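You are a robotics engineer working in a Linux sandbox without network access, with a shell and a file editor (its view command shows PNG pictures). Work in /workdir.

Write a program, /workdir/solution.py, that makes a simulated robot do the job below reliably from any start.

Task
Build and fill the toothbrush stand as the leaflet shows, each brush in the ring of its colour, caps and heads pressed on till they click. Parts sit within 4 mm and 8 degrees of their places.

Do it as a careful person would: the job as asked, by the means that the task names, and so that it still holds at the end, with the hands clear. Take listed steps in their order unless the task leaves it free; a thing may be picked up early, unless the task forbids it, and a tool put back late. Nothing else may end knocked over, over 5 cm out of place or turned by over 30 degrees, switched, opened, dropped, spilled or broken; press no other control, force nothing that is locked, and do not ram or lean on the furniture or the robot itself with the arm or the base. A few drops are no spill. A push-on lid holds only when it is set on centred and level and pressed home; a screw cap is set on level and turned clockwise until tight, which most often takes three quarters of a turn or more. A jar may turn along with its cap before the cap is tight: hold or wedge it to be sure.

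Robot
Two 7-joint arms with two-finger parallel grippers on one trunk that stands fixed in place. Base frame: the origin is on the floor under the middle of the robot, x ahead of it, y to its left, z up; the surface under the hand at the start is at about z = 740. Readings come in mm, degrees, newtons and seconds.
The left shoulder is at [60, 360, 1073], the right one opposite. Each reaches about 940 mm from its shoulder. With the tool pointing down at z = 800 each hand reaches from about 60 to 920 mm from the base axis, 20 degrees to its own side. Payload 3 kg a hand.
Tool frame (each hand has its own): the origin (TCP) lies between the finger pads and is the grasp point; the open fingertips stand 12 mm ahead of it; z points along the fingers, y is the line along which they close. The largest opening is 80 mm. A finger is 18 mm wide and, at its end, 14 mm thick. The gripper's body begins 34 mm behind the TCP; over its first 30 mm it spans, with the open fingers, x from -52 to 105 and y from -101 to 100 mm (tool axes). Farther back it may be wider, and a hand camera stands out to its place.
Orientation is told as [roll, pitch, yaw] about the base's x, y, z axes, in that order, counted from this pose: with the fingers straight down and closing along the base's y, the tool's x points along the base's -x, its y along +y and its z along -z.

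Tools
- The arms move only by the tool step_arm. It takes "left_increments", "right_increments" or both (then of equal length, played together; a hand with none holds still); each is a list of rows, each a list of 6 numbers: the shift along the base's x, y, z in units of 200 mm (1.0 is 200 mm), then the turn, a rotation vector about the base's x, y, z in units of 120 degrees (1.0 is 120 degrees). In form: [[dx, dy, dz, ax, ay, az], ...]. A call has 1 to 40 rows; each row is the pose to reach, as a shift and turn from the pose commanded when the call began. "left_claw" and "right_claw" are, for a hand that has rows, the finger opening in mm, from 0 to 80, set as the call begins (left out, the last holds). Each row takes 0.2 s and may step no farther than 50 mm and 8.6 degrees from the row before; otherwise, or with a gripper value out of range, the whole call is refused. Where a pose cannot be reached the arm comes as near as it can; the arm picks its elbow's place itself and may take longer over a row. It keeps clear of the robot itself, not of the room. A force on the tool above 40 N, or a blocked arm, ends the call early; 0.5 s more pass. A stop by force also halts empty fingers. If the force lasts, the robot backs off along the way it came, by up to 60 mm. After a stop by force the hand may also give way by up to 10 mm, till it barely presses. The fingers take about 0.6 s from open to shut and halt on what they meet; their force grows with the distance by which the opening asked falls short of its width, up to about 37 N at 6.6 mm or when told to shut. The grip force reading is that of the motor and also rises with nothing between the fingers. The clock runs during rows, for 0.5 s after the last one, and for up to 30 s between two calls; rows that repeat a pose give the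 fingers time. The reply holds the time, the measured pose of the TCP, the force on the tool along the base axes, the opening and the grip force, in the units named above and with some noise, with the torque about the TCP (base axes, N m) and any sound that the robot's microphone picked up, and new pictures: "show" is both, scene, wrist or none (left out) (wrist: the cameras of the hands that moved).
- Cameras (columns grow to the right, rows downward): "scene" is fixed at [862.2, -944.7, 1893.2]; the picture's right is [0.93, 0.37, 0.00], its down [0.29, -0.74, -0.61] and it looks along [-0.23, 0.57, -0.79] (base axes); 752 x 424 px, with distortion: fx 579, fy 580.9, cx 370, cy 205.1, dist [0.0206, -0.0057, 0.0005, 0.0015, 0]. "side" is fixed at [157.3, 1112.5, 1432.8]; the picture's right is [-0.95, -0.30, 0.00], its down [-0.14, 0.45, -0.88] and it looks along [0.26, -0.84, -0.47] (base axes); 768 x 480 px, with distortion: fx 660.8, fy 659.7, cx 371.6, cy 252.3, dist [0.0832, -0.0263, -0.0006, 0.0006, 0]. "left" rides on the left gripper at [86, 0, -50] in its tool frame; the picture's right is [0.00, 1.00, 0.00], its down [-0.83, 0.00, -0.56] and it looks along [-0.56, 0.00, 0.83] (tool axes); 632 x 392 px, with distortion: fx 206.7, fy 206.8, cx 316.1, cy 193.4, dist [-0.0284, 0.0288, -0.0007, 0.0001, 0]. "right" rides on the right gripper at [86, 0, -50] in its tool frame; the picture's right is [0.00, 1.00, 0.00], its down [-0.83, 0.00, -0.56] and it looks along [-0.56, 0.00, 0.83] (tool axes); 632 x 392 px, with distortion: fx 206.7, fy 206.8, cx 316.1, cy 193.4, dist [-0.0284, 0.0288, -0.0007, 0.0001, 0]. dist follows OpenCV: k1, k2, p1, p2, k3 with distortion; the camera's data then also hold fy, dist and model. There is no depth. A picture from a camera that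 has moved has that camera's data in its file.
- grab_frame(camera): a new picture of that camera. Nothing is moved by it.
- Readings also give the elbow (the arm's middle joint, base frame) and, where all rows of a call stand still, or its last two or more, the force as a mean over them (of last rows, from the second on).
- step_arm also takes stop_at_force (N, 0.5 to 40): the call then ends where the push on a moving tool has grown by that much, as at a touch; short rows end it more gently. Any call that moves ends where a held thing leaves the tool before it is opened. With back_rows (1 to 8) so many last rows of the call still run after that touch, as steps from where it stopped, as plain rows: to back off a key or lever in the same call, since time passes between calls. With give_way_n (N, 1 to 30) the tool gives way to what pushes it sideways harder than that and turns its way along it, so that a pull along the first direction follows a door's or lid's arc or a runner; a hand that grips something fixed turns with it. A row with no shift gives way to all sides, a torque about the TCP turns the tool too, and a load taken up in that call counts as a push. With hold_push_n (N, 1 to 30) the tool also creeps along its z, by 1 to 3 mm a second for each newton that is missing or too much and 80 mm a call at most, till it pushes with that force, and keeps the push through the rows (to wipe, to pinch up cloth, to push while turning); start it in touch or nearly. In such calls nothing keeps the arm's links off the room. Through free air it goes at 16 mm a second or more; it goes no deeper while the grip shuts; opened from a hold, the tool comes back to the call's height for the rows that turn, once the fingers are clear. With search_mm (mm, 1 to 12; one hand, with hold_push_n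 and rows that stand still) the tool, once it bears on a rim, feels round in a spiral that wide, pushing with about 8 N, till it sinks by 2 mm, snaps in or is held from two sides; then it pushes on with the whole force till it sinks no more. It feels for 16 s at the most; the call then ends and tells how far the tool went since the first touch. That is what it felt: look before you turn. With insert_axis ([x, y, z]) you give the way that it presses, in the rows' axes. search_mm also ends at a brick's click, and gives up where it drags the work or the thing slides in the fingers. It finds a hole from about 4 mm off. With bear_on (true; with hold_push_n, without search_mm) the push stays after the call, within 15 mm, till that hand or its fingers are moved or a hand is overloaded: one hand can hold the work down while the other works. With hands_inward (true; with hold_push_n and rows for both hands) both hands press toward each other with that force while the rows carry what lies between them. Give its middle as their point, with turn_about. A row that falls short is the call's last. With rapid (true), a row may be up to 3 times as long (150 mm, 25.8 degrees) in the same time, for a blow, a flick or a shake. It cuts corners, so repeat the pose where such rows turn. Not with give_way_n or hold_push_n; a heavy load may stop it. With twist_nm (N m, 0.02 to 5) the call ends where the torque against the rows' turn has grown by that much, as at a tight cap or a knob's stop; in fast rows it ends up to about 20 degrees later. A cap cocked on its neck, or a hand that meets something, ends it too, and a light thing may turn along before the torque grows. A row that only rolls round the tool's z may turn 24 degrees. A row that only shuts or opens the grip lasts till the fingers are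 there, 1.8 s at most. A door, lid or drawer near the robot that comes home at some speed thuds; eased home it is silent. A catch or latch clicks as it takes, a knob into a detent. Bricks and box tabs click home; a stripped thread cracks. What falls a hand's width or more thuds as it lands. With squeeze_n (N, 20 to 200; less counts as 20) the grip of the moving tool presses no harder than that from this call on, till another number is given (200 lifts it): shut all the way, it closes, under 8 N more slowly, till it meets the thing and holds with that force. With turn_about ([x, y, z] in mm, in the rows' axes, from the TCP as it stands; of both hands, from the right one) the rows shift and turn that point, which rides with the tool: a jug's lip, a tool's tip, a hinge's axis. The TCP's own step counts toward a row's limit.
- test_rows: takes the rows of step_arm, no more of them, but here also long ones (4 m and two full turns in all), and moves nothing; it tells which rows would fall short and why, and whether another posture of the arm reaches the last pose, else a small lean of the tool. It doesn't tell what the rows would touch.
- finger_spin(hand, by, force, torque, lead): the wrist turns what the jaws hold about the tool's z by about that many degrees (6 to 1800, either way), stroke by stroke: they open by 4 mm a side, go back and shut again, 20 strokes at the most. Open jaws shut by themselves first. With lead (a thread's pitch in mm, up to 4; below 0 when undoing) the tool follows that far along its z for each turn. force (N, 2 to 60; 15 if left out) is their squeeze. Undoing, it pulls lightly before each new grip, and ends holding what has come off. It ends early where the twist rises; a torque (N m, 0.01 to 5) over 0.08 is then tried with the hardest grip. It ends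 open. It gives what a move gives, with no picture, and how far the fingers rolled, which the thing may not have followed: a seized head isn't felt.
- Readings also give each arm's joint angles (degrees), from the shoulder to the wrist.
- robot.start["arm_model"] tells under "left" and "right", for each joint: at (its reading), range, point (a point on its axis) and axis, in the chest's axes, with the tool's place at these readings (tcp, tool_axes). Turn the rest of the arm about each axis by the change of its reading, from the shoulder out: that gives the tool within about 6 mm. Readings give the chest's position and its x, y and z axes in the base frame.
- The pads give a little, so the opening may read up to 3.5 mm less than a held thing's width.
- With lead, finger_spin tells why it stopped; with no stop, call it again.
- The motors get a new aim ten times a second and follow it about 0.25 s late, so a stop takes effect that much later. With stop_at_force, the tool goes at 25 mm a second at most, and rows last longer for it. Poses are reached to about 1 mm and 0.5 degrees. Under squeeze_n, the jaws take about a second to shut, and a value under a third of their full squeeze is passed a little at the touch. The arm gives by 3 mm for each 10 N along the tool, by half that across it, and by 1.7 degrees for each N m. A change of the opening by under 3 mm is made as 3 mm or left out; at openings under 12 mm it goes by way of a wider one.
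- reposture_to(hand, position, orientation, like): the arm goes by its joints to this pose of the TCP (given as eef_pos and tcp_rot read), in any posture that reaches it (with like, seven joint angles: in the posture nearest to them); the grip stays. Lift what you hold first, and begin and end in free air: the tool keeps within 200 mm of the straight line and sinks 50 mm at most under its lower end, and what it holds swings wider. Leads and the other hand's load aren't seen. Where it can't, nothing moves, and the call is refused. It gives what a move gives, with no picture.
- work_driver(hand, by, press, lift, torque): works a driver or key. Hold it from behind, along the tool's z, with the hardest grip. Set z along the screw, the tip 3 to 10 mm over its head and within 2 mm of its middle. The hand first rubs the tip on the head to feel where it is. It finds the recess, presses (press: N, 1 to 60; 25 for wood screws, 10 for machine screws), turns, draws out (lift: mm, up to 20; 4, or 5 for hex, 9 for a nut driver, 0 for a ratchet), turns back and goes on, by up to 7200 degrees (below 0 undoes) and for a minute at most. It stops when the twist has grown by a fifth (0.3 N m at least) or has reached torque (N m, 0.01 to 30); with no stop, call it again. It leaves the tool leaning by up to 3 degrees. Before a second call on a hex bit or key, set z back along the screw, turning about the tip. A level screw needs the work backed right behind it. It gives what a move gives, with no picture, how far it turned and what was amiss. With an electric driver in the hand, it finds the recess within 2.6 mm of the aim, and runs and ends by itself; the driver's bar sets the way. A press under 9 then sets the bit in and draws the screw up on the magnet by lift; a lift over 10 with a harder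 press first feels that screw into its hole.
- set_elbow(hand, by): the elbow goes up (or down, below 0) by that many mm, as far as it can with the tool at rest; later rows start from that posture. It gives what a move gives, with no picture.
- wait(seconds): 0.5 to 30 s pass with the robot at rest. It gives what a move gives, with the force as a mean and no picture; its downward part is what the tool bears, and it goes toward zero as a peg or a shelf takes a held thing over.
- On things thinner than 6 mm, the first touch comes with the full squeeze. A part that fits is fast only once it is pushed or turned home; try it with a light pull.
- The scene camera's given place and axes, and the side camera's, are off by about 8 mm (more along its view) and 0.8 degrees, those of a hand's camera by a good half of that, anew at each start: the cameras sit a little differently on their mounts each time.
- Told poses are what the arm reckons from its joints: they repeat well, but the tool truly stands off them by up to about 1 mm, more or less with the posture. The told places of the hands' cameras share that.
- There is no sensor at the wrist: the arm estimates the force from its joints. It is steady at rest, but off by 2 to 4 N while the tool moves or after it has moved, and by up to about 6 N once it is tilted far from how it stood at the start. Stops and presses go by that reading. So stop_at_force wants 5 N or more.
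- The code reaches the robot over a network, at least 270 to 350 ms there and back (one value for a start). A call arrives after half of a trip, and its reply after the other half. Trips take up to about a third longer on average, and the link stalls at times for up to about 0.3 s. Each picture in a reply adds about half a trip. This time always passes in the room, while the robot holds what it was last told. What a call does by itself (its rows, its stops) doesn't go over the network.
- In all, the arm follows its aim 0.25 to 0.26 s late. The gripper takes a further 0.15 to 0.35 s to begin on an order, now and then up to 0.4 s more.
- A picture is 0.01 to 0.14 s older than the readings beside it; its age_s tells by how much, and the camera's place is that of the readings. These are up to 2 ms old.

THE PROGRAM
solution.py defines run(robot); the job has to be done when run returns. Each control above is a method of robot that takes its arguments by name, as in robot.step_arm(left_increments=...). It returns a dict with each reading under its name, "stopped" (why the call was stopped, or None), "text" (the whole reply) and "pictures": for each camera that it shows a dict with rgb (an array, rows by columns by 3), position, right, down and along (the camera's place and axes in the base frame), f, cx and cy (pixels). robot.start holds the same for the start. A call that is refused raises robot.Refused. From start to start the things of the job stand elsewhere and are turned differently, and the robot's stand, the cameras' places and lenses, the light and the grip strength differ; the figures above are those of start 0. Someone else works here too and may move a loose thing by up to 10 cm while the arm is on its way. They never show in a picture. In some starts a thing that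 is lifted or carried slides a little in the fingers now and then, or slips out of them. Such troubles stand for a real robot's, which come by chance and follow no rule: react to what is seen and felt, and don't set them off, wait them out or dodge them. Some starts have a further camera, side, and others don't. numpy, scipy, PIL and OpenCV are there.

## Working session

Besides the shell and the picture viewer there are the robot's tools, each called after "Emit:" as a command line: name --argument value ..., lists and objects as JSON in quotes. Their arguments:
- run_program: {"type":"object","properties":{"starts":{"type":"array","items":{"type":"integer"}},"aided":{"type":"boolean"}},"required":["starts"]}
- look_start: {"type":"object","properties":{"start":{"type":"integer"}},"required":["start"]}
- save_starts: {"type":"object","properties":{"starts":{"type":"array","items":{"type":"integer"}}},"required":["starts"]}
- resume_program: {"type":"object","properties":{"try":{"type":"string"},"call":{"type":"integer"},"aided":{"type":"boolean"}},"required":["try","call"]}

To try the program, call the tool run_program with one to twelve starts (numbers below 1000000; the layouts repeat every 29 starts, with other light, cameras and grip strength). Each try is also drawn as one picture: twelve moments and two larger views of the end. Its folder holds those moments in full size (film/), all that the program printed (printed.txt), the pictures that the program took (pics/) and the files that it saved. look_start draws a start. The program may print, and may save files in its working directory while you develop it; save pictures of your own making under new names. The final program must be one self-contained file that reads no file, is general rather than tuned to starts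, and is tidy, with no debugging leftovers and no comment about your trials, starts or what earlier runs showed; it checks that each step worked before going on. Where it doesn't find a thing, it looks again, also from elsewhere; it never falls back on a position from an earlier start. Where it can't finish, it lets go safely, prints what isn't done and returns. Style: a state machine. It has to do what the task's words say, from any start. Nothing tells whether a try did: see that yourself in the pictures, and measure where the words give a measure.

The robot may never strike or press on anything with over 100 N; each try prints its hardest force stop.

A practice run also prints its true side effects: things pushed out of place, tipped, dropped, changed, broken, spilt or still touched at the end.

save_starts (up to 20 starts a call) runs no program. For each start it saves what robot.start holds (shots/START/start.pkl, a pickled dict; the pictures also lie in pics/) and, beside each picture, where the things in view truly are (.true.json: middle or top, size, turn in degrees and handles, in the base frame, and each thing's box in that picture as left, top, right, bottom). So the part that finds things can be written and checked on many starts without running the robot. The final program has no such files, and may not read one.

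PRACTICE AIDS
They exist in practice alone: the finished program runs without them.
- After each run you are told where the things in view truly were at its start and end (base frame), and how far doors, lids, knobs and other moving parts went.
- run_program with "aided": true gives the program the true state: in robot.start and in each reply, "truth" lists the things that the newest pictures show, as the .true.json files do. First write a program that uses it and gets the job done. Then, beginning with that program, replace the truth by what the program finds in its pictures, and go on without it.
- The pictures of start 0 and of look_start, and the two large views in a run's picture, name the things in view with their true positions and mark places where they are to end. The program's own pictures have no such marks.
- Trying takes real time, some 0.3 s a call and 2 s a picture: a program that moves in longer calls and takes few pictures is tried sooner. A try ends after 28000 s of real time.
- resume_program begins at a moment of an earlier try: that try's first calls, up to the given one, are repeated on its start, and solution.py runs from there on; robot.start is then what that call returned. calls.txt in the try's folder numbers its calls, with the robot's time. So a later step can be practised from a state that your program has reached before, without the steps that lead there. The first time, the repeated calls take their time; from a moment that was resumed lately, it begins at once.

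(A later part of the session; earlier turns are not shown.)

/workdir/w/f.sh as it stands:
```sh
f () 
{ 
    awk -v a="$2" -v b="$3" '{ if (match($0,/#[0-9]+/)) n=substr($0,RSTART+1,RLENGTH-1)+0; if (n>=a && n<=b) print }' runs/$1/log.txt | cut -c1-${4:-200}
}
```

View /workdir/w/a.png

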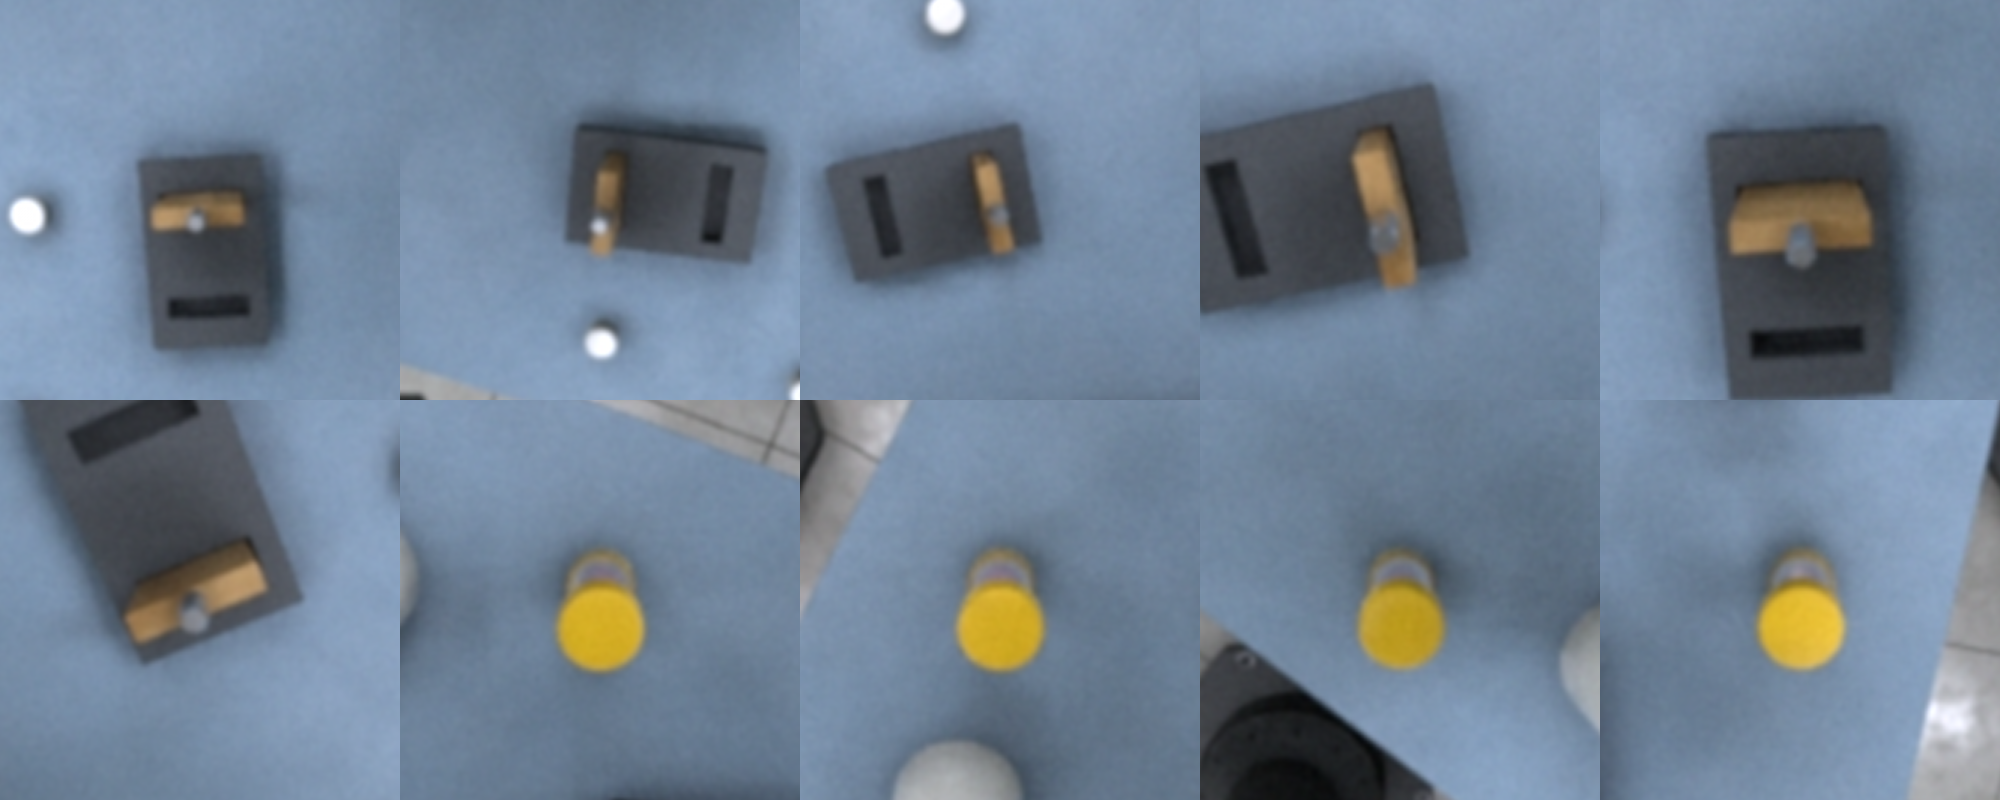

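```bash
cd /workdir; . w/f.sh; f 018_start135 69 160 230 | grep -v "^  search\|^  fit" | head -130
```

```text
   #69 t196 r n16 [ 359.6 -679.4 1090.2] h-20/0 e[-0.4  0.6  0.2] 0.2 F[0.6, -0.8, 0.2] w64.0 q3:-8    
== approach #70 ('shelf', 'white', 0) shelf left cost 10.6 spin None end [ 510. -255.  747.] tilt 0>0
   #71 t200 l n18 [739.9 210.1 841. ] h-85/0 e[-0.1 -0.1 -0.4] 0.1 F[-2.0, 0.4, 1.1] w56.0 q3:-128    LOOK
   #72 t202 l n3 [740.5 210.5 789.9] h-85/0 e[-0.3  0.   0.7] 0.1 F[-1.3, 0.6, 1.4] w56.0 q3:-128    LOOK
== grasp #72 ('shelf', 'white', 0) 
   #73 t203 l n1 [740.4 210.3 785.5] h-85/0 e[-0.2 -0.3 -0.4] 0.1 F[-1.1, -0.1, 0.4] w56.0 q3:-129    
   #74 t205 l n5 [741.4 211.  769.3] h-85/0 e[0.8 0.4 0.3] 0.1 F[-0.7, 0.6, 0.7] w56.0 q3:-130 {'stop_at_force': 10}   
   #75 t206 l n1 [741.4 211.1 769.5] h-85/0 e[0.  0.1 0.2] 0.0 F[-0.7, 0.6, 0.7] w56.0 q3:-130    LOOK
   #76 t209 l n2 [741.2 210.9 769.5] h-85/0 e[-0.2 -0.2  0. ] 0.2 F[-0.3, -0.1, 1.5] w43.4 q3:-129    LOOK
== carry #76 ('shelf', 'white', 0) 
   #77 t213 l n27 [609.7 -55.2 889.9] h-88/0 e[ 99.9 199.5  90.2] 1.9 F[-2.1, -0.9, 1.7] w43.4 q3:-89    LOOK
== back_off #77 ('shelf', 'white', 0) 
   #78 t215 l n2 [610.1 -54.  929.2] h-88/0 e[ 0.4  1.2 -0.7] 0.6 F[-1.6, 0.9, -0.2] w43.4 q3:-92    
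== set_down #79 ('shelf', 'white', 0) 
   #80 t217 l n1 [610.1 -54.1 929. ] h-88/0 e[0. 0. 0.] 0.0 F[-1.5, 1.0, -0.4] w43.4 q3:-92    
== carry #81 ('shelf', 'white', 0) 
   #82 t222 l n20 [688.6 463.6 799.9] h-30/0 e[-1.  -1.3  0.2] 0.4 F[-2.5, 0.8, 1.5] w43.4 q3:-102    LOOK
   #83 t224 l n1 [689.6 464.9 773.9] h-30/0 e[-0.  -0.   0.2] 0.4 F[-0.5, 0.2, 0.1] w43.4 q3:-107    
== lower #83 ('shelf', 'white', 0) height 14.2 err(tool) [ -0.1  -0.1 -14.2] heard False
   #84 t229 l n23 [689.9 465.1 752.5] h-30/0 e[0.3 0.2 5.8] 0.1 F[-0.9, 0.4, 1.8] w43.4 q3:-109 {'stop_at_force': 8}  22 (left hand): the force on the tool changed by as much as  
== release #84 ('shelf', 'white', 0) height -7.2 err(tool) [-0.2  0.2  7.2] heard False
   #85 t230 l n2 [689.9 465.1 752.5] h-30/0 e[0. 0. 0.] 0.0 F[-1.1, 0.6, 1.8] w56.4 q3:-109    
== verify #85 ('shelf', 'white', 0) 
   #86 t232 l n3 [689.7 465.1 776.9] h-30/0 e[-0.2  0.  -0.5] 0.0 F[0.0, -0.6, 0.9] w56.4 q3:-107    LOOK
   #87 t234 l n4 [689.9 465.3 821.1] h-30/0 e[ 0.   0.2 -0.3] 0.1 F[-1.8, 0.7, 2.1] w56.4 q3:-103    LOOK
== examine #87 ('shelf', 'white', 0) shelf [690. 465. 747.] y-30.0 l0.0
   #90 t238 l n6 [702.2 455.2 874.9] h-40/20 e[ 0.5 -0.   0.3] 0.2 F[-1.4, -1.0, -0.7] w80.0 q3:-146    LOOK
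   #92 t243 l n14 [681.8 451.5 874.2] h-120/20 e[-0.6 -0.3 -0.4] 0.2 F[-0.5, 0.6, 0.4] w80.0 q3:-125    LOOK
   #94 t249 l n24 [702.4 475.9 874.9] h40/20 e[0.7 1.1 0.3] 0.4 F[-2.1, -1.2, 1.0] w80.0 q3:-135    LOOK
   #96 t253 l n14 [681.6 477.8 874.4] h120/20 e[-0.8 -0.4 -0.2] 0.3 F[-0.7, -0.1, 2.4] w80.0 q3:-140    LOOK
  locate shelf 0.98 [689.7 465.4 739.6] y-30.1 l0.3
  orient shelf [689.7 465.4 740. ] y-30.1 l0.0 centre [689.7 465.4 749.7] axis [0.0, -0.0, 1.0] b0.97
== next_step #96 ('shelf', 'white', 0) 
== plan #96 ('shelf', 'white', 0) 
   cannot follow left [ 510.  -255.   762.2] -90 left hand would fall short: row 8, 9 (row 8: joint 1 at its end (1 is at the shoulder); short by 180.0 mm and 15.0 degrees; another posture of the arm reaches the last pose)
   cannot follow left [ 510.  -255.   763.2] -90 left hand would fall short: row 8, 9 (row 8: joint 1 at its end (1 is at the shoulder); short by 151.0 mm and 13.0 degrees; another posture of the arm reaches the last pose)
   cannot follow left [ 510.  -255.   765.1] 90 left hand would fall short: row 9, 10 (row 9: joint 1, 7 at its end (1 is at the shoulder); short by 143.0 mm and 23.0 degrees; another posture of the arm reaches the last pose)
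   cannot follow left [ 510. -255.  765.] 90 left hand would fall short: row 9, 10 (row 9: joint 1, 7 at its end (1 is at the shoulder); short by 165.0 mm and 27.0 degrees; another posture of the arm reaches the last pose)
   cannot follow left [ 480.  -270.   762.2] -90 left hand would fall short: row 8, 9 (row 8: joint 1 at its end (1 is at the shoulder); short by 180.0 mm and 14.0 degrees; another posture of the arm reaches the last pose)
   cannot follow left [ 480.  -270.   763.2] -90 left hand would fall short: row 8, 9 (row 8: joint 1 at its end (1 is at the shoulder); short by 153.0 mm and 12.0 degrees; another posture of the arm reaches the last pose)
== approach #104 ('shelf', 'white', 0) shelf left cost 25.6 spin None end [510. 375. 747.] tilt 0>0
   #105 t266 l n23 [689.7 465.1 824.6] h-30/0 e[ 0.  -0.3  0.2] 0.3 F[-0.6, 0.8, 1.4] w56.0 q3:-130    LOOK
   #106 t267 l n3 [689.4 465.6 771.9] h-30/0 e[-0.6 -0.  -0.4] 0.2 F[1.0, 0.6, 1.4] w56.0 q3:-134    LOOK
== grasp #106 ('shelf', 'white', 0) 
   #107 t268 l n1 [690.2 465.6 767.8] h-30/0 e[ 0.3 -0.  -0.1] 0.2 F[-1.8, 0.7, 1.7] w56.0 q3:-134    
   #108 t270 l n4 [689.6 465.3 754.8] h-30/0 e[-0.3 -0.3 -0. ] 0.2 F[0.1, -0.1, 1.6] w56.0 q3:-136 {'stop_at_force': 10}   
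   #109 t271 l n1 [689.6 465.4 754.9] h-30/0 e[0.  0.1 0.1] 0.0 F[0.0, 0.0, 1.6] w56.0 q3:-136    LOOK
   #110 t274 l n2 [689.5 465.4 754.8] h-30/0 e[-0.1  0.  -0.1] 0.6 F[-1.5, -1.1, 1.6] w43.4 q3:-136    LOOK
== carry #110 ('shelf', 'white', 0) 
   #111 t278 l n17 [509.4 375.8 802.3] h-90/0 e[-0.2  0.4  0.2] 0.4 F[-1.8, -1.4, 0.5] w43.2 q3:-118    LOOK
   #112 t280 l n1 [509.7 375.6 776. ] h-90/0 e[ 0.1  0.2 -0.1] 0.3 F[-1.8, 0.7, 0.6] w43.2 q3:-124    
== lower #112 ('shelf', 'white', 0) height 13.9 err(tool) [  0.3   0.1 -13.9] heard False
   #113 t284 l n23 [510.7 375.  759.8] h-90/0 e[ 1.  -0.6 10.7] 0.1 F[-0.4, -0.8, 2.2] w43.2 q3:-126 {'stop_at_force': 8}  18 (left hand): the force on the tool changed by as much as  
== release #113 ('shelf', 'white', 0) height -2.3 err(tool) [-0.3  1.1  2.3] heard False
   #114 t286 l n2 [510.7 375.  759.8] h-90/0 e[0. 0. 0.] 0.0 F[-0.6, -0.9, 2.0] w56.0 q3:-126    
== verify #114 ('shelf', 'white', 0) 
   #115 t287 l n3 [510.4 375.1 776.6] h-90/0 e[-0.3  0.1 -0.8] 0.0 F[-2.1, -0.4, 2.4] w56.0 q3:-123    LOOK
   #116 t289 l n4 [510.1 375.2 822. ] h-90/0 e[-0.6  0.2  0.6] 0.0 F[-0.1, 0.3, 1.9] w56.0 q3:-114    LOOK
== examine #116 ('shelf', 'white', 0) shelf [510. 375. 747.] y-90.0 l0.0
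   #119 t293 l n6 [513.2 360.2 874.2] h-80/20 e[ 0.6  0.2 -0.4] 0.2 F[-1.9, -0.1, 0.9] w80.0 q3:-139    LOOK
   #121 t297 l n14 [525.1 374.8 875.1] h0/20 e[-0.1 -0.2  0.5] 0.3 F[-1.7, 0.1, 0.7] w80.0 q3:-134    LOOK
   #123 t302 l n14 [511.9 390.1 874.8] h80/20 e[-0.7  0.1  0.2] 0.3 F[-2.1, 0.1, 0.9] w80.0 q3:-136    LOOK
   #125 t307 l n21 [520.8 383.4 874.9] h-83/10 e[ 0.1 -0.1  0.3] 0.4 F[-1.0, 0.8, 2.0] w80.0 q3:-125    
   #126 t310 l n13 [524.9 381.  874. ] h-160/5 e[ 0.1  0.6 -0.6] 0.5 F[-0.9, 0.5, -0.7] w80.0 q3:-110    LOOK
  locate shelf 1.00 [510.3 374.8 739.9] y-89.8 l0.2
  orient shelf [510.3 374.8 740. ] y-89.8 l0.0 centre [510.3 374.8 749.7] axis [0.0, -0.0, 1.0] b0.99
== next_step #126 ('shelf', 'white', 0) 
== plan #126 ('shelf', 'white', 0) 
   #128 t320 l n22 [ 373.5  655.2 1072.6] h5/1 e[-0.3  0.2  0.6] 0.4 F[-1.2, 0.2, -0.4] w80.0 q3:-131    
   #129 t322 l n4 [ 360.2  680.4 1089.4] h20/0 e[ 0.2  0.4 -0.6] 0.6 F[-0.3, -0.3, 0.4] w80.0 q3:-131    
== approach #130 ('shelf', 'white', 0) shelf right cost 15.6 spin 0 end [ 746.3 -114.1  806. ] tilt 21>21
   #131 t329 r n27 [510.9 344.7 827.1] h90/21 e[ 0.5 -0.1  0.3] 0.2 F[-0.8, -0.4, 1.2] w56.0 q3:31    LOOK
   #132 t330 r n3 [510.5 344.3 774.8] h90/21 e[ 0.2 -0.4 -0.4] 0.4 F[1.5, -2.3, 1.7] w56.0 q3:29    LOOK
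== grasp #132 ('shelf', 'white', 0) 
   #133 t332 r n1 [509.7 345.2 769.8] h90/21 e[-0.5  0.6 -1. ] 0.4 F[1.3, -0.8, 1.5] w56.0 q3:29    
   #134 t333 r n4 [510.5 344.7 759.4] h90/21 e[0.3 0.1 1.5] 0.5 F[-0.1, -1.1, 2.2] w56.0 q3:29 {'stop_at_force': 10}   
   #135 t334 r n1 [510.2 344.5 758.6] h90/21 e[-0.3 -0.2 -0.8] 0.2 F[0.9, -1.9, 2.7] w56.0 q3:29    LOOK
   #136 t337 r n2 [510.2 344.6 758.7] h90/21 e[0.  0.1 0.1] 0.1 F[0.8, -1.9, 2.7] w43.2 q3:29    LOOK
== carry #136 ('shelf', 'white', 0) 
   SLIPPED [510.5 344.4 842.3] 0.0 stopped in row 4 (right hand): the held thing left the tool; the commanded pose is now the measured one
== slipped #137 ('shelf', 'white', 0) 
   #138 t341 r n2 [510.5 344.1 901.9] h90/21 e[ 0.  -0.3 -0.4] 0.1 F[0.1, -0.9, 0.8] w56.0 q3:31    
== next_step #139 ('shelf', 'white', 0) 
== find #139 ('shelf', 'white', 0) shelf [510.3 374.2 740. ] y-90.1 l0.0
   #140 t351 r n25 [ 360.  -680.1 1089.7] h-20/0 e[ 0.  -0.1 -0.3] 0.2 F[-0.4, -1.4, 1.4] w56.0 q3:-10    
   #143 t356 l n11 [497.5 369.4 984.6] h20/20 e[ 0.2 -0.1  0.4] 0.4 F[-2.6, -0.5, 2.4] w80.0 q3:-110    LOOK
   #145 t360 l n14 [503.2 386.1 984. ] h-60/20 e[-0.2 -0.1 -0.2] 0.4 F[-0.9, 0.2, -0.2] w80.0 q3:-114    LOOK
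   #147 t364 l n14 [521.3 383.6 984. ] h-140/20 e[ 0.4  0.5 -0.2] 0.3 F[-0.7, 0.7, 0.4] w80.0 q3:-136    LOOK
  locate shelf 0.98 [509.9 372.  739.7] y-87.6 l0.8
== examine #147 ('shelf', 'white', 0) shelf [509.9 372.  739.7] y-87.6 l0.8
   #150 t370 l n9 [506.7 357.1 867.3] h-100/20 e[-0.4  0.1 -0. ] 0.2 F[-0.5, 0.4, 0.2] w80.0 q3:-127    LOOK
   #152 t374 l n14 [524.4 366.9 867.6] h-20/20 e[0.3 0.1 0.3] 0.3 F[-1.2, 0.1, 0.4] w80.0 q3:-134    LOOK
   #154 t378 l n14 [517.  384.9 867.4] h60/20 e[-0.4 -0.3  0.1] 0.4 F[-1.9, -1.1, 1.4] w80.0 q3:-136    LOOK
   #156 t384 l n21 [522.8 376.8 867.1] h-103/10 e[-0.   0.6 -0.2] 0.2 F[0.1, 0.9, 1.6] w80.0 q3:-122    
   #157 t388 l n14 [525.6 371.5 867.2] h180/5 e[ 0.  -0.5 -0.1] 0.2 F[-1.3, 0.7, 1.0] w80.0 q3:-108    LOOK
  locate shelf 0.99 [509.9 372.1 739.9] y-87.6 l0.0
  orient shelf [509.9 372.1 740. ] y-87.6 l0.0 centre [509.9 372.1 749.7] axis [0.0, -0.0, 1.0] b0.99
== next_step #157 ('shelf', 'white', 0) 
== plan #157 ('shelf', 'white', 0) 
   #159 t398 l n22 [ 385.5  633.4 1055.6] h-11/1 e[-0.   1.  -0.1] 0.3 F[-1.9, 1.1, 1.2] w80.0 q3:-140    
   #160 t400 l n6 [ 359.8  679.8 1089.9] h20/0 e[-0.2 -0.2 -0.1] 0.2 F[-1.6, 1.1, 1.5] w80.0 q3:-139    
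```

```bash
cd /workdir; . w/f.sh; f 018_start135 190 200 260 | grep -v "^  search\|^  fit"; echo; f 018_start140 80 175 230 | grep -v "^  search\|^  fit [bs]" | head -130
```

```text
   #190 t479 l n6 [790.    1.6 845.6] h160/14 e[0.1 0.1 0.2] 0.3 F[-1.9, 1.2, 1.5] w19.0 q3:1    
== lower #190 ('cap', 'white', -122) height 12.2 err(tool) [ -0.1  -0.2 -12.2] heard False
   #191 t483 l n17 [790.    1.1 835. ] h160/14 e[ 0.  -0.5  8.6] 0.0 F[-2.1, 1.0, 2.2] w19.0 q3:1 {'stop_at_force': 8}  16 (left hand): the force on the tool changed by as much as  
== press #191 ('cap', 'white', -122) height 1.6 err(tool) [ 0.1  0.3 -1.6] heard False
   #192 t487 l n16 [790.8   0.5 834.2] h160/15 e[ 0.8 -0.6 14.8] 0.7 F[-7.6, 3.4, 24.1] w19.0 q3:1 {'stop_at_force': 26}   
   #193 t491 l n15 [791.5  -0.1 830.2] h160/15 e[ 0.7 -0.6 10.8] 0.5 F[-12.4, 6.1, 38.5] w18.8 q3:1 {'stop_at_force': 33} snap  
== release #193 ('cap', 'white', -122) height -3.2 err(tool) [2.3 1.  3.2] heard True
   #194 t492 l n1 [791.5  -0.1 830.3] h160/15 e[ -0.7   0.6 -10.7] 0.3 F[-7.5, 4.1, 24.2] w18.8 q3:1    
   #195 t495 l n2 [791.4   0.1 830.7] h160/15 e[-0.1  0.2  0.4] 0.3 F[0.0, 0.5, 1.1] w39.8 q3:2    
== verify #195 ('cap', 'white', -122) 
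   #196 t496 l n3 [790.7   0.8 836.2] h160/14 e[ -0.7   0.7 -16.2] 0.8 F[-1.0, 0.8, 0.7] w39.8 q3:2    LOOK
== back_off #196 ('cap', 'white', -122) 
   #197 t497 l n1 [791.3   1.8 876.5] h160/14 e[0.6 1.  0.3] 0.2 F[-0.4, 0.2, 0.4] w39.8 q3:2    
== next_step #197 ('cap', 'white', -122) 
== plan #197 ('cap', 'white', 122) 
   #198 t505 l n22 [ 463.3  515.2 1038.4] h-33/3 e[-0.8 -1.1 -0.1] 0.2 F[-1.0, 0.5, 1.2] w39.8 q3:-36    
   #199 t507 l n9 [ 360.2  680.6 1089.7] h19/0 e[ 0.2  0.6 -0.3] 0.5 F[-1.8, -1.1, 1.0] w39.8 q3:-39    
== approach #200 ('cap', 'white', 122) cap right cost 5.1 spin 110 end [ 705.6 -228.7  816. ] tilt 0>0

   #80 t221 l n4 [629.5  -6.  882.1] h1/7 e[-0.2  0.4  0.3] 0.0 F[-0.4, 0.7, 0.5] w56.4 q3:10    LOOK
== next_step #80 ('shelf', 'white', 0) 
== plan #80 ('cap', 'white', -122) 
== approach #81 ('cap', 'white', -122) cap left cost 6.0 spin 0 end [505.8  -9.  816. ] tilt 7>7
   #82 t228 l n15 [738.9  78.9 829.7] h-88/7 e[ 0.4 -0.3  0.3] 0.5 F[0.6, 1.4, 0.2] w40.5 q3:25    LOOK
  fit cap v1 d(tool)[0.06, 1.15, -0.02] r[ 0.  0. -0.] -> [739.6  79.3 740. ] y1.7 l0.0 q0.79/43 c0.87
   #83 t230 l n3 [739.3  78.7 776.9] h-88/7 e[-0.3 -0.6 -0.5] 0.3 F[1.2, 1.4, -0.4] w40.5 q3:23    LOOK
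  fit cap v2 d(tool)[-0.09, -0.09, -0.0] r[-0.  0.  0.] -> [739.5  79.2 740. ] y1.7 l0.0 q0.78/86 c0.82
== grasp #83 ('cap', 'white', -122) 
   #84 t231 l n1 [739.3  80.  773.2] h-89/7 e[-0.2  0.8  0.3] 0.5 F[1.0, 0.0, 0.2] w40.5 q3:23    
   #85 t233 l n5 [739.6  79.3 755.9] h-88/7 e[ 0.1  0.1 -0.5] 0.6 F[1.1, 1.0, 0.9] w40.5 q3:22 {'stop_at_force': 10}   
   #86 t234 l n1 [739.7  79.3 756. ] h-88/7 e[0.1 0.  0.1] 0.1 F[1.3, 1.2, 1.0] w40.5 q3:22    LOOK
  fit cap v1 d(tool)[-0.33, 0.11, 0.04] r[-0. -0.  0.] -> [739.6  78.9 740. ] y1.7 l0.0 q0.62/43 c0.69
  fit cap v3 d(tool)[0.32, -0.07, -0.07] r[-0. -0.  0.] -> [739.6  79.2 740. ] y1.7 l0.0 q0.75/129 c0.77
   #87 t236 l n2 [739.7  79.3 755.9] h-88/7 e[ 0.   0.  -0.1] 0.0 F[1.2, 1.0, 0.9] w18.7 q3:22    LOOK
  fit cap v1 d(tool)[-0.0, 0.8, -0.0] r[-0. -0.  0.] -> [740.4  79.3 740. ] y1.7 l0.0 q0.58/15 c0.68
== carry #87 ('cap', 'white', -122) 
   #88 t240 l n15 [505.4  -9.  881.7] h-88/7 e[ 0.2 -0.1 -0.2] 0.1 F[0.5, -1.6, 0.4] w18.7 q3:33    LOOK
== align #88 ('cap', 'white', -122) 
   #89 t242 l n2 [505.5  -9.7 866.9] h-88/7 e[-0.3 -0.1  0.5] 0.0 F[2.0, 1.2, -1.2] w18.7 q3:32    LOOK
  SHIFT [ 0.  -0.   7.4] r[ 0.  0. -0.]
== carry #89 ('cap', 'white', -122) 
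   #90 t244 l n6 [506.1  -9.3 889.6] h-88/7 e[ 0.3  0.3 -0.2] 0.1 F[0.6, 0.5, -1.4] w18.7 q3:34    LOOK
== align #90 ('cap', 'white', -122) 
   #91 t246 l n2 [506.  -10.3 873.7] h-88/7 e[-0.6 -0.2  0.1] 0.4 F[1.4, 0.1, -0.6] w18.7 q3:32    LOOK
   #92 t248 l n2 [507.3 -11.  858.5] h-88/7 e[ 0.5 -0.5 -0.2] 0.2 F[0.1, 1.5, 1.1] w18.7 q3:31    LOOK
  SHIFT [ 0.  -0.  -3.2] r[ 0.  0. -0.]
== carry #92 ('cap', 'white', -122) 
   #93 t250 l n6 [507.  -10.  886.7] h-88/7 e[0.2 0.5 0.2] 0.1 F[-0.1, 0.8, -1.2] w18.7 q3:33    LOOK
== align #93 ('cap', 'white', -122) 
   #94 t252 l n2 [507.1 -10.9 870.3] h-88/7 e[-0.2 -0.4 -0.1] 0.1 F[0.1, 0.7, 0.5] w18.7 q3:32    LOOK
  SHIFT [ 0.  -0.   3.5] r[ 0.  0. -0.]
== carry #94 ('cap', 'white', -122) 
   #95 t254 l n4 [507.  -10.5 890.1] h-88/7 e[-0.3  0.   0.2] 0.1 F[1.3, 0.6, -1.4] w18.7 q3:33    LOOK
== align #95 ('cap', 'white', -122) 
   #96 t255 l n2 [507.4 -10.3 873.7] h-88/7 e[ 0.2 -0.  -0.3] 0.4 F[1.2, 0.4, 0.2] w18.7 q3:32    LOOK
   #97 t257 l n2 [507.6 -10.2 859.8] h-88/7 e[0.3 0.2 0.7] 0.2 F[0.5, 0.3, 0.6] w18.7 q3:31    LOOK
== insert #97 ('cap', 'white', -122) target [507.7 -10.8 816.4] y1.8 l0.0
   #98 t259 l n6 [506.6 -10.5 851.3] h-88/7 e[-0.5  0.2 -0.8] 0.2 F[0.7, 1.1, 0.0] w18.7 q3:30    
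   #99 t261 l n6 [506.7 -10.6 852.4] h-88/7 e[-0.1  0.   0.3] 0.3 F[0.3, 1.6, 0.2] w18.7 q3:30    
== lower #99 ('cap', 'white', -122) height 12.3 err(tool) [  0.1  -0.4 -12.3] heard False
   #100 t265 l n17 [508.3 -11.3 843. ] h-88/7 e[ 1.6 -0.7  9.9] 0.0 F[0.5, 0.8, 0.8] w18.7 q3:29 {'stop_at_force': 8}  14 (left hand): the force on the tool changed by as much as  
== press #100 ('cap', 'white', -122) height 2.9 err(tool) [-0.6  1.2 -2.9] heard False
   #101 t269 l n17 [508.7 -11.6 835.4] h-88/7 e[ 0.4 -0.3  9.3] 0.3 F[-0.5, 3.5, 20.6] w18.7 q3:28 {'stop_at_force': 26}   
   #102 t272 l n10 [508.9 -12.4 829.1] h-88/7 e[ 0.2 -0.8  3.1] 0.3 F[-2.2, 3.3, 27.7] w18.7 q3:28 {'stop_at_force': 33}   
== missed #102 ('cap', 'white', -122) height -10.9 err(tool) [-1.8  2.  10.9] heard False
   #103 t274 l n6 [506.5 -11.3 877.5] h-88/7 e[ -2.4   1.1 -12.5] 0.6 F[0.3, 1.0, -0.9] w18.7 q3:32    LOOK
== back_off #103 ('cap', 'white', -122) 
   #104 t276 l n2 [507.1 -10.3 917.2] h-88/7 e[ 0.6  1.  -0.3] 0.1 F[1.0, 1.3, -0.4] w18.7 q3:35    
== set_down #104 ('cap', 'white', -122) 
   #105 t277 l n1 [507.1 -10.5 917.1] h-88/7 e[ 0.  -0.2 -0.1] 0.1 F[0.9, 1.2, -0.3] w18.7 q3:35    
== carry #106 ('cap', 'white', -122) 
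   #107 t282 l n18 [539.8 450.4 810.7] h-120/7 e[0.3 0.  0.1] 0.2 F[1.5, 1.9, -0.3] w18.4 q3:23    LOOK
   #108 t283 l n1 [539.  450.2 784.4] h-120/7 e[-0.5 -0.2 -0.2] 0.5 F[-0.5, 1.1, -0.2] w18.4 q3:21    
== lower #108 ('cap', 'white', -122) height 13.8 err(tool) [ -0.4  -0.4 -13.8] heard False
   #109 t289 l n23 [539.4 450.7 757.6] h-120/7 e[ 0.4  0.5 -0. ] 0.1 F[0.7, -0.4, -0.1] w18.4 q3:19 {'stop_at_force': 8}   
== release #109 ('cap', 'white', -122) height -13.0 err(tool) [ 0.2 -0.3 13. ] heard False
   #110 t290 l n2 [539.4 450.6 757.8] h-120/7 e[ 0.  -0.1  0.2] 0.1 F[0.9, -0.3, -0.1] w39.4 q3:19    
== verify #110 ('cap', 'white', -122) 
   #111 t292 l n3 [538.7 450.1 781.7] h-120/7 e[-0.7 -0.5 -0.7] 0.0 F[0.4, 0.6, -0.4] w39.4 q3:21    LOOK
   #112 t294 l n4 [539.6 450.2 827.3] h-120/7 e[ 0.2 -0.4  0.9] 0.1 F[0.8, 0.4, -1.7] w39.4 q3:25    LOOK
== examine #112 ('cap', 'white', -122) cap [540. 450. 747.] y-30.0 l0.0
   #114 t297 l n8 [537.6 435.6 868.1] h-100/20 e[ 0.2  0.6 -0.3] 0.1 F[-0.2, 0.8, -0.4] w79.6 q3:8    LOOK
   #116 t301 l n14 [554.3 444.2 868.3] h-20/20 e[-0.  -0.6 -0.1] 0.1 F[-1.7, 0.0, -1.5] w79.6 q3:5    LOOK
   #118 t305 l n14 [548.  463.8 869.2] h60/20 e[0.4 0.6 0.8] 0.1 F[2.3, 0.4, -1.2] w79.6 q3:-1    LOOK
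   #120 t310 l n14 [527.7 459.3 867.9] h140/20 e[-0.6 -0.5 -0.5] 0.2 F[2.2, 1.0, 1.4] w79.6 q3:-1    LOOK
  locate cap 0.97 [537.6 449.  741.6] y-30.0 l0.3
  orient cap [537.6 449.  740. ] y-30.0 l0.0 centre [537.6 449.  743.5] axis [0.0, -0.0, 1.0] b0.98
== next_step #120 ('cap', 'white', -122) 
== plan #120 ('cap', 'white', -122) 
== approach #121 ('cap', 'white', -122) cap left cost 5.0 spin -30 end [506.7 -10.2 816. ] tilt 7>7
   #122 t319 l n22 [538.3 448.8 829.6] h-0/7 e[ 0.7 -0.2  0.2] 0.3 F[0.9, 1.1, -1.4] w39.4 q3:4    LOOK
  fit cap v1 d(tool)[-0.19, 0.16, -0.03] r[ 0. -0.  0.] -> [537.8 449.1 740. ] y-30.0 l0.0 q0.83/43 c0.87
   #123 t320 l n3 [537.5 449.6 776.7] h-0/7 e[-0.3  0.5 -0.7] 0.3 F[0.9, 0.6, -0.8] w39.4 q3:3    LOOK
  fit cap v2 d(tool)[-0.24, 0.02, -0.07] r[ 0. -0.  0.] -> [538.  449.2 740. ] y-30.0 l0.0 q0.82/86 c0.84
== grasp #123 ('cap', 'white', -122) 
   #124 t322 l n1 [537.9 449.4 773.8] h-0/7 e[-0.1  0.2  1.1] 0.2 F[1.3, 0.0, 0.7] w39.4 q3:3    
   #125 t324 l n5 [537.7 449.  755.8] h0/7 e[-0.3 -0.2 -0.6] 0.5 F[0.3, 0.3, 0.0] w39.4 q3:2 {'stop_at_force': 10}   
   #126 t325 l n1 [537.7 449.  755.9] h0/7 e[0.  0.  0.1] 0.0 F[0.3, 0.1, -0.3] w39.4 q3:2    LOOK
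  fit cap v1 d(tool)[-0.29, -0.08, -0.05] r[ 0. -0.  0.] -> [538.3 449.1 740. ] y-30.0 l0.0 q0.66/43 c0.77
  fit cap v3 d(tool)[0.25, 0.06, -0.03] r[ 0. -0.  0.] -> [538.1 449.1 740.1] y-30.0 l0.0 q0.78/129 c0.81
   #127 t326 l n2 [537.7 449.  755.9] h0/7 e[0. 0. 0.] 0.0 F[0.3, 0.1, 0.0] w18.4 q3:2    LOOK
  fit cap v1 d(tool)[-0.01, 0.15, -0.0] r[ 0. -0.  0.] -> [538.1 449.3 740.1] y-30.0 l0.0 q0.80/16 c0.62
== carry #127 ('cap', 'white', -122) 
   #128 t332 l n22 [506.4 -10.5 881.9] h2/7 e[ 0.  -0.   0.1] 0.5 F[0.7, 0.8, -2.0] w18.7 q3:21    LOOK
== align #128 ('cap', 'white', -122) 
   #129 t334 l n2 [506.7 -10.4 865.8] h2/7 e[ 0.3 -0.3 -0.1] 0.4 F[0.2, 0.5, -0.2] w18.7 q3:20    LOOK
  SHIFT [-0.   0.  -2.7] r[-0. -0. -0.]
== carry #129 ('cap', 'white', -122) 
== set_down #129 ('cap', 'white', -122) 
   #130 t335 l n1 [506.6 -10.3 879. ] h2/7 e[-0.1  0.1 -0.2] 0.1 F[1.1, 1.1, -0.3] w18.7 q3:21    
== carry #131 ('cap', 'white', -122) 
   #132 t341 l n19 [539.8 450.1 799.9] h1/7 e[ 0.2  0.4 -0.2] 0.2 F[0.1, 0.2, 0.3] w18.7 q3:3    LOOK
   #133 t342 l n1 [540.1 449.  774.1] h0/7 e[ 0.5 -0.7  0. ] 0.2 F[1.0, 0.1, 0.8] w18.7 q3:3    
== lower #133 ('cap', 'white', -122) height 14.0 err(tool) [ -0.5  -0.7 -14. ] heard False
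   #134 t346 l n23 [539.8 449.5 758.8] h0/7 e[-0.3  0.5 11.7] 0.0 F[-0.3, 1.1, 2.8] w18.7 q3:2 {'stop_at_force': 8}  17 (left hand): the force on the tool changed by as much as  
== release #134 ('cap', 'white', -122) height -1.3 err(tool) [-0.2 -0.2  1.3] heard False
   #135 t348 l n2 [539.9 449.5 758.8] h0/7 e[0.1 0.  0. ] 0.0 F[0.7, 0.9, 0.5] w39.4 q3:2    
== verify #135 ('cap', 'white', -122) 
   #136 t349 l n3 [539.8 449.1 782.5] h0/7 e[-0.1 -0.4  0.1] 0.1 F[0.4, 0.7, -1.5] w39.4 q3:3    LOOK
   #137 t351 l n4 [539.1 449.8 826.3] h0/7 e[-0.8  0.3 -0.1] 0.0 F[1.2, 1.3, -2.4] w39.4 q3:3    LOOK
== examine #137 ('cap', 'white', -122) cap [540. 450. 747.] y-30.0 l0.0
   #139 t354 l n5 [555.8 450.3 868.4] h0/20 e[0.6 0.3 0. ] 0.2 F[0.2, 0.2, -2.0] w79.6 q3:3    LOOK
   #141 t358 l n14 [542.8 465.2 868.2] h80/20 e[ 0.2  0.2 -0.2] 0.3 F[1.8, -0.1, -0.9] w79.6 q3:-2    LOOK
   #143 t364 l n24 [542.1 433.9 868.5] h-80/20 e[-0.5 -1.1  0.1] 0.5 F[0.2, -0.3, -0.1] w79.6 q3:6    LOOK
   #145 t368 l n14 [555.1 455.5 868.5] h-160/5 e[0.3 0.1 0.2] 0.3 F[0.6, 0.9, -1.3] w79.6 q3:23    LOOK
  locate cap 0.96 [546.4 450.3 741.2] y2.0 l2.3
  orient cap [546.4 450.4 740. ] y2.0 l0.0 centre [546.4 450.4 743.5] axis [0.0, 0.0, 1.0] b0.95
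== next_step #145 ('cap', 'white', -122) 
== plan #145 ('cap', 'white', -122) 
== approach #146 ('cap', 'white', -122) cap left cost 5.0 spin 0 end [506.8  -9.9 816. ] tilt 7>7
   #147 t378 l n24 [545.9 451.3 829. ] h2/7 e[-0.5  0.9 -0.4] 0.1 F[-1.2, 0.3, -0.8] w39.4 q3:-2    LOOK
  fit cap v1 d(tool)[-0.11, 0.31, -0.02] r[-0. -0. -0.] -> [546.5 450.7 740. ] y2.0 l0.0 q0.81/43 c0.89
   #148 t380 l n3 [547.2 450.8 776.9] h2/7 e[ 0.7  0.1 -0.5] 0.2 F[0.5, 1.3, -1.3] w39.4 q3:-0    LOOK
  fit cap v2 d(tool)[-0.14, -0.08, -0.05] r[ 0. -0.  0.] -> [546.7 450.6 740. ] y2.0 l0.0 q0.81/86 c0.85
== grasp #148 ('cap', 'white', -122) 
   #149 t381 l n1 [546.1 450.3 774. ] h2/7 e[-0.6 -0.3  1.1] 0.2 F[0.4, 0.4, 0.7] w39.4 q3:-0    
   #150 t383 l n6 [547.2 450.6 755.9] h2/7 e[ 0.5 -0.  -0.5] 0.3 F[0.0, 1.7, -0.3] w39.4 q3:-0 {'stop_at_force': 10}   
   #151 t384 l n1 [547.2 450.6 755.9] h2/7 e[0. 0. 0.] 0.0 F[-0.1, 1.9, -0.3] w39.4 q3:-0    LOOK
  fit cap v1 d(tool)[-0.27, 0.12, -0.05] r[ 0. -0.  0.] -> [547.  450.8 740. ] y2.0 l0.0 q0.72/43 c0.76
  fit cap v3 d(tool)[0.19, -0.06, -0.05] r[ 0. -0.  0.] -> [546.8 450.7 740.1] y2.0 l0.0 q0.80/129 c0.82
   #152 t386 l n2 [547.2 450.6 755.9] h2/7 e[0. 0. 0.] 0.0 F[-0.2, 1.8, -0.2] w18.7 q3:-0    LOOK
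  fit cap v1 d(tool)[-0.01, -0.18, -0.0] r[-0. -0. -0.] -> [546.8 450.5 740.1] y2.0 l0.0 q0.75/16 c0.64
== carry #152 ('cap', 'white', -122) 
   #153 t392 l n22 [507.2  -9.9 882. ] h2/7 e[-0.1 -0.1  0.2] 0.3 F[1.0, 1.3, 0.4] w18.7 q3:16    LOOK
== align #153 ('cap', 'white', -122) 
   #154 t393 l n2 [507.1  -9.7 865.7] h2/7 e[-0.1  0.  -0.2] 0.4 F[-0.4, 0.5, 0.8] w18.7 q3:15    LOOK
   #155 t395 l n2 [508.2  -9.1 851. ] h2/7 e[ 0.1  0.3 -0.1] 0.4 F[0.1, 1.9, 0.5] w18.7 q3:15    LOOK
== insert #155 ('cap', 'white', -122) target [507.9  -9.3 816.3] y1.8 l0.0
   #156 t398 l n6 [508.3  -9.8 844.3] h2/7 e[ 0.  -0.5  0.2] 0.3 F[1.2, 1.1, 0.3] w18.7 q3:15    
```

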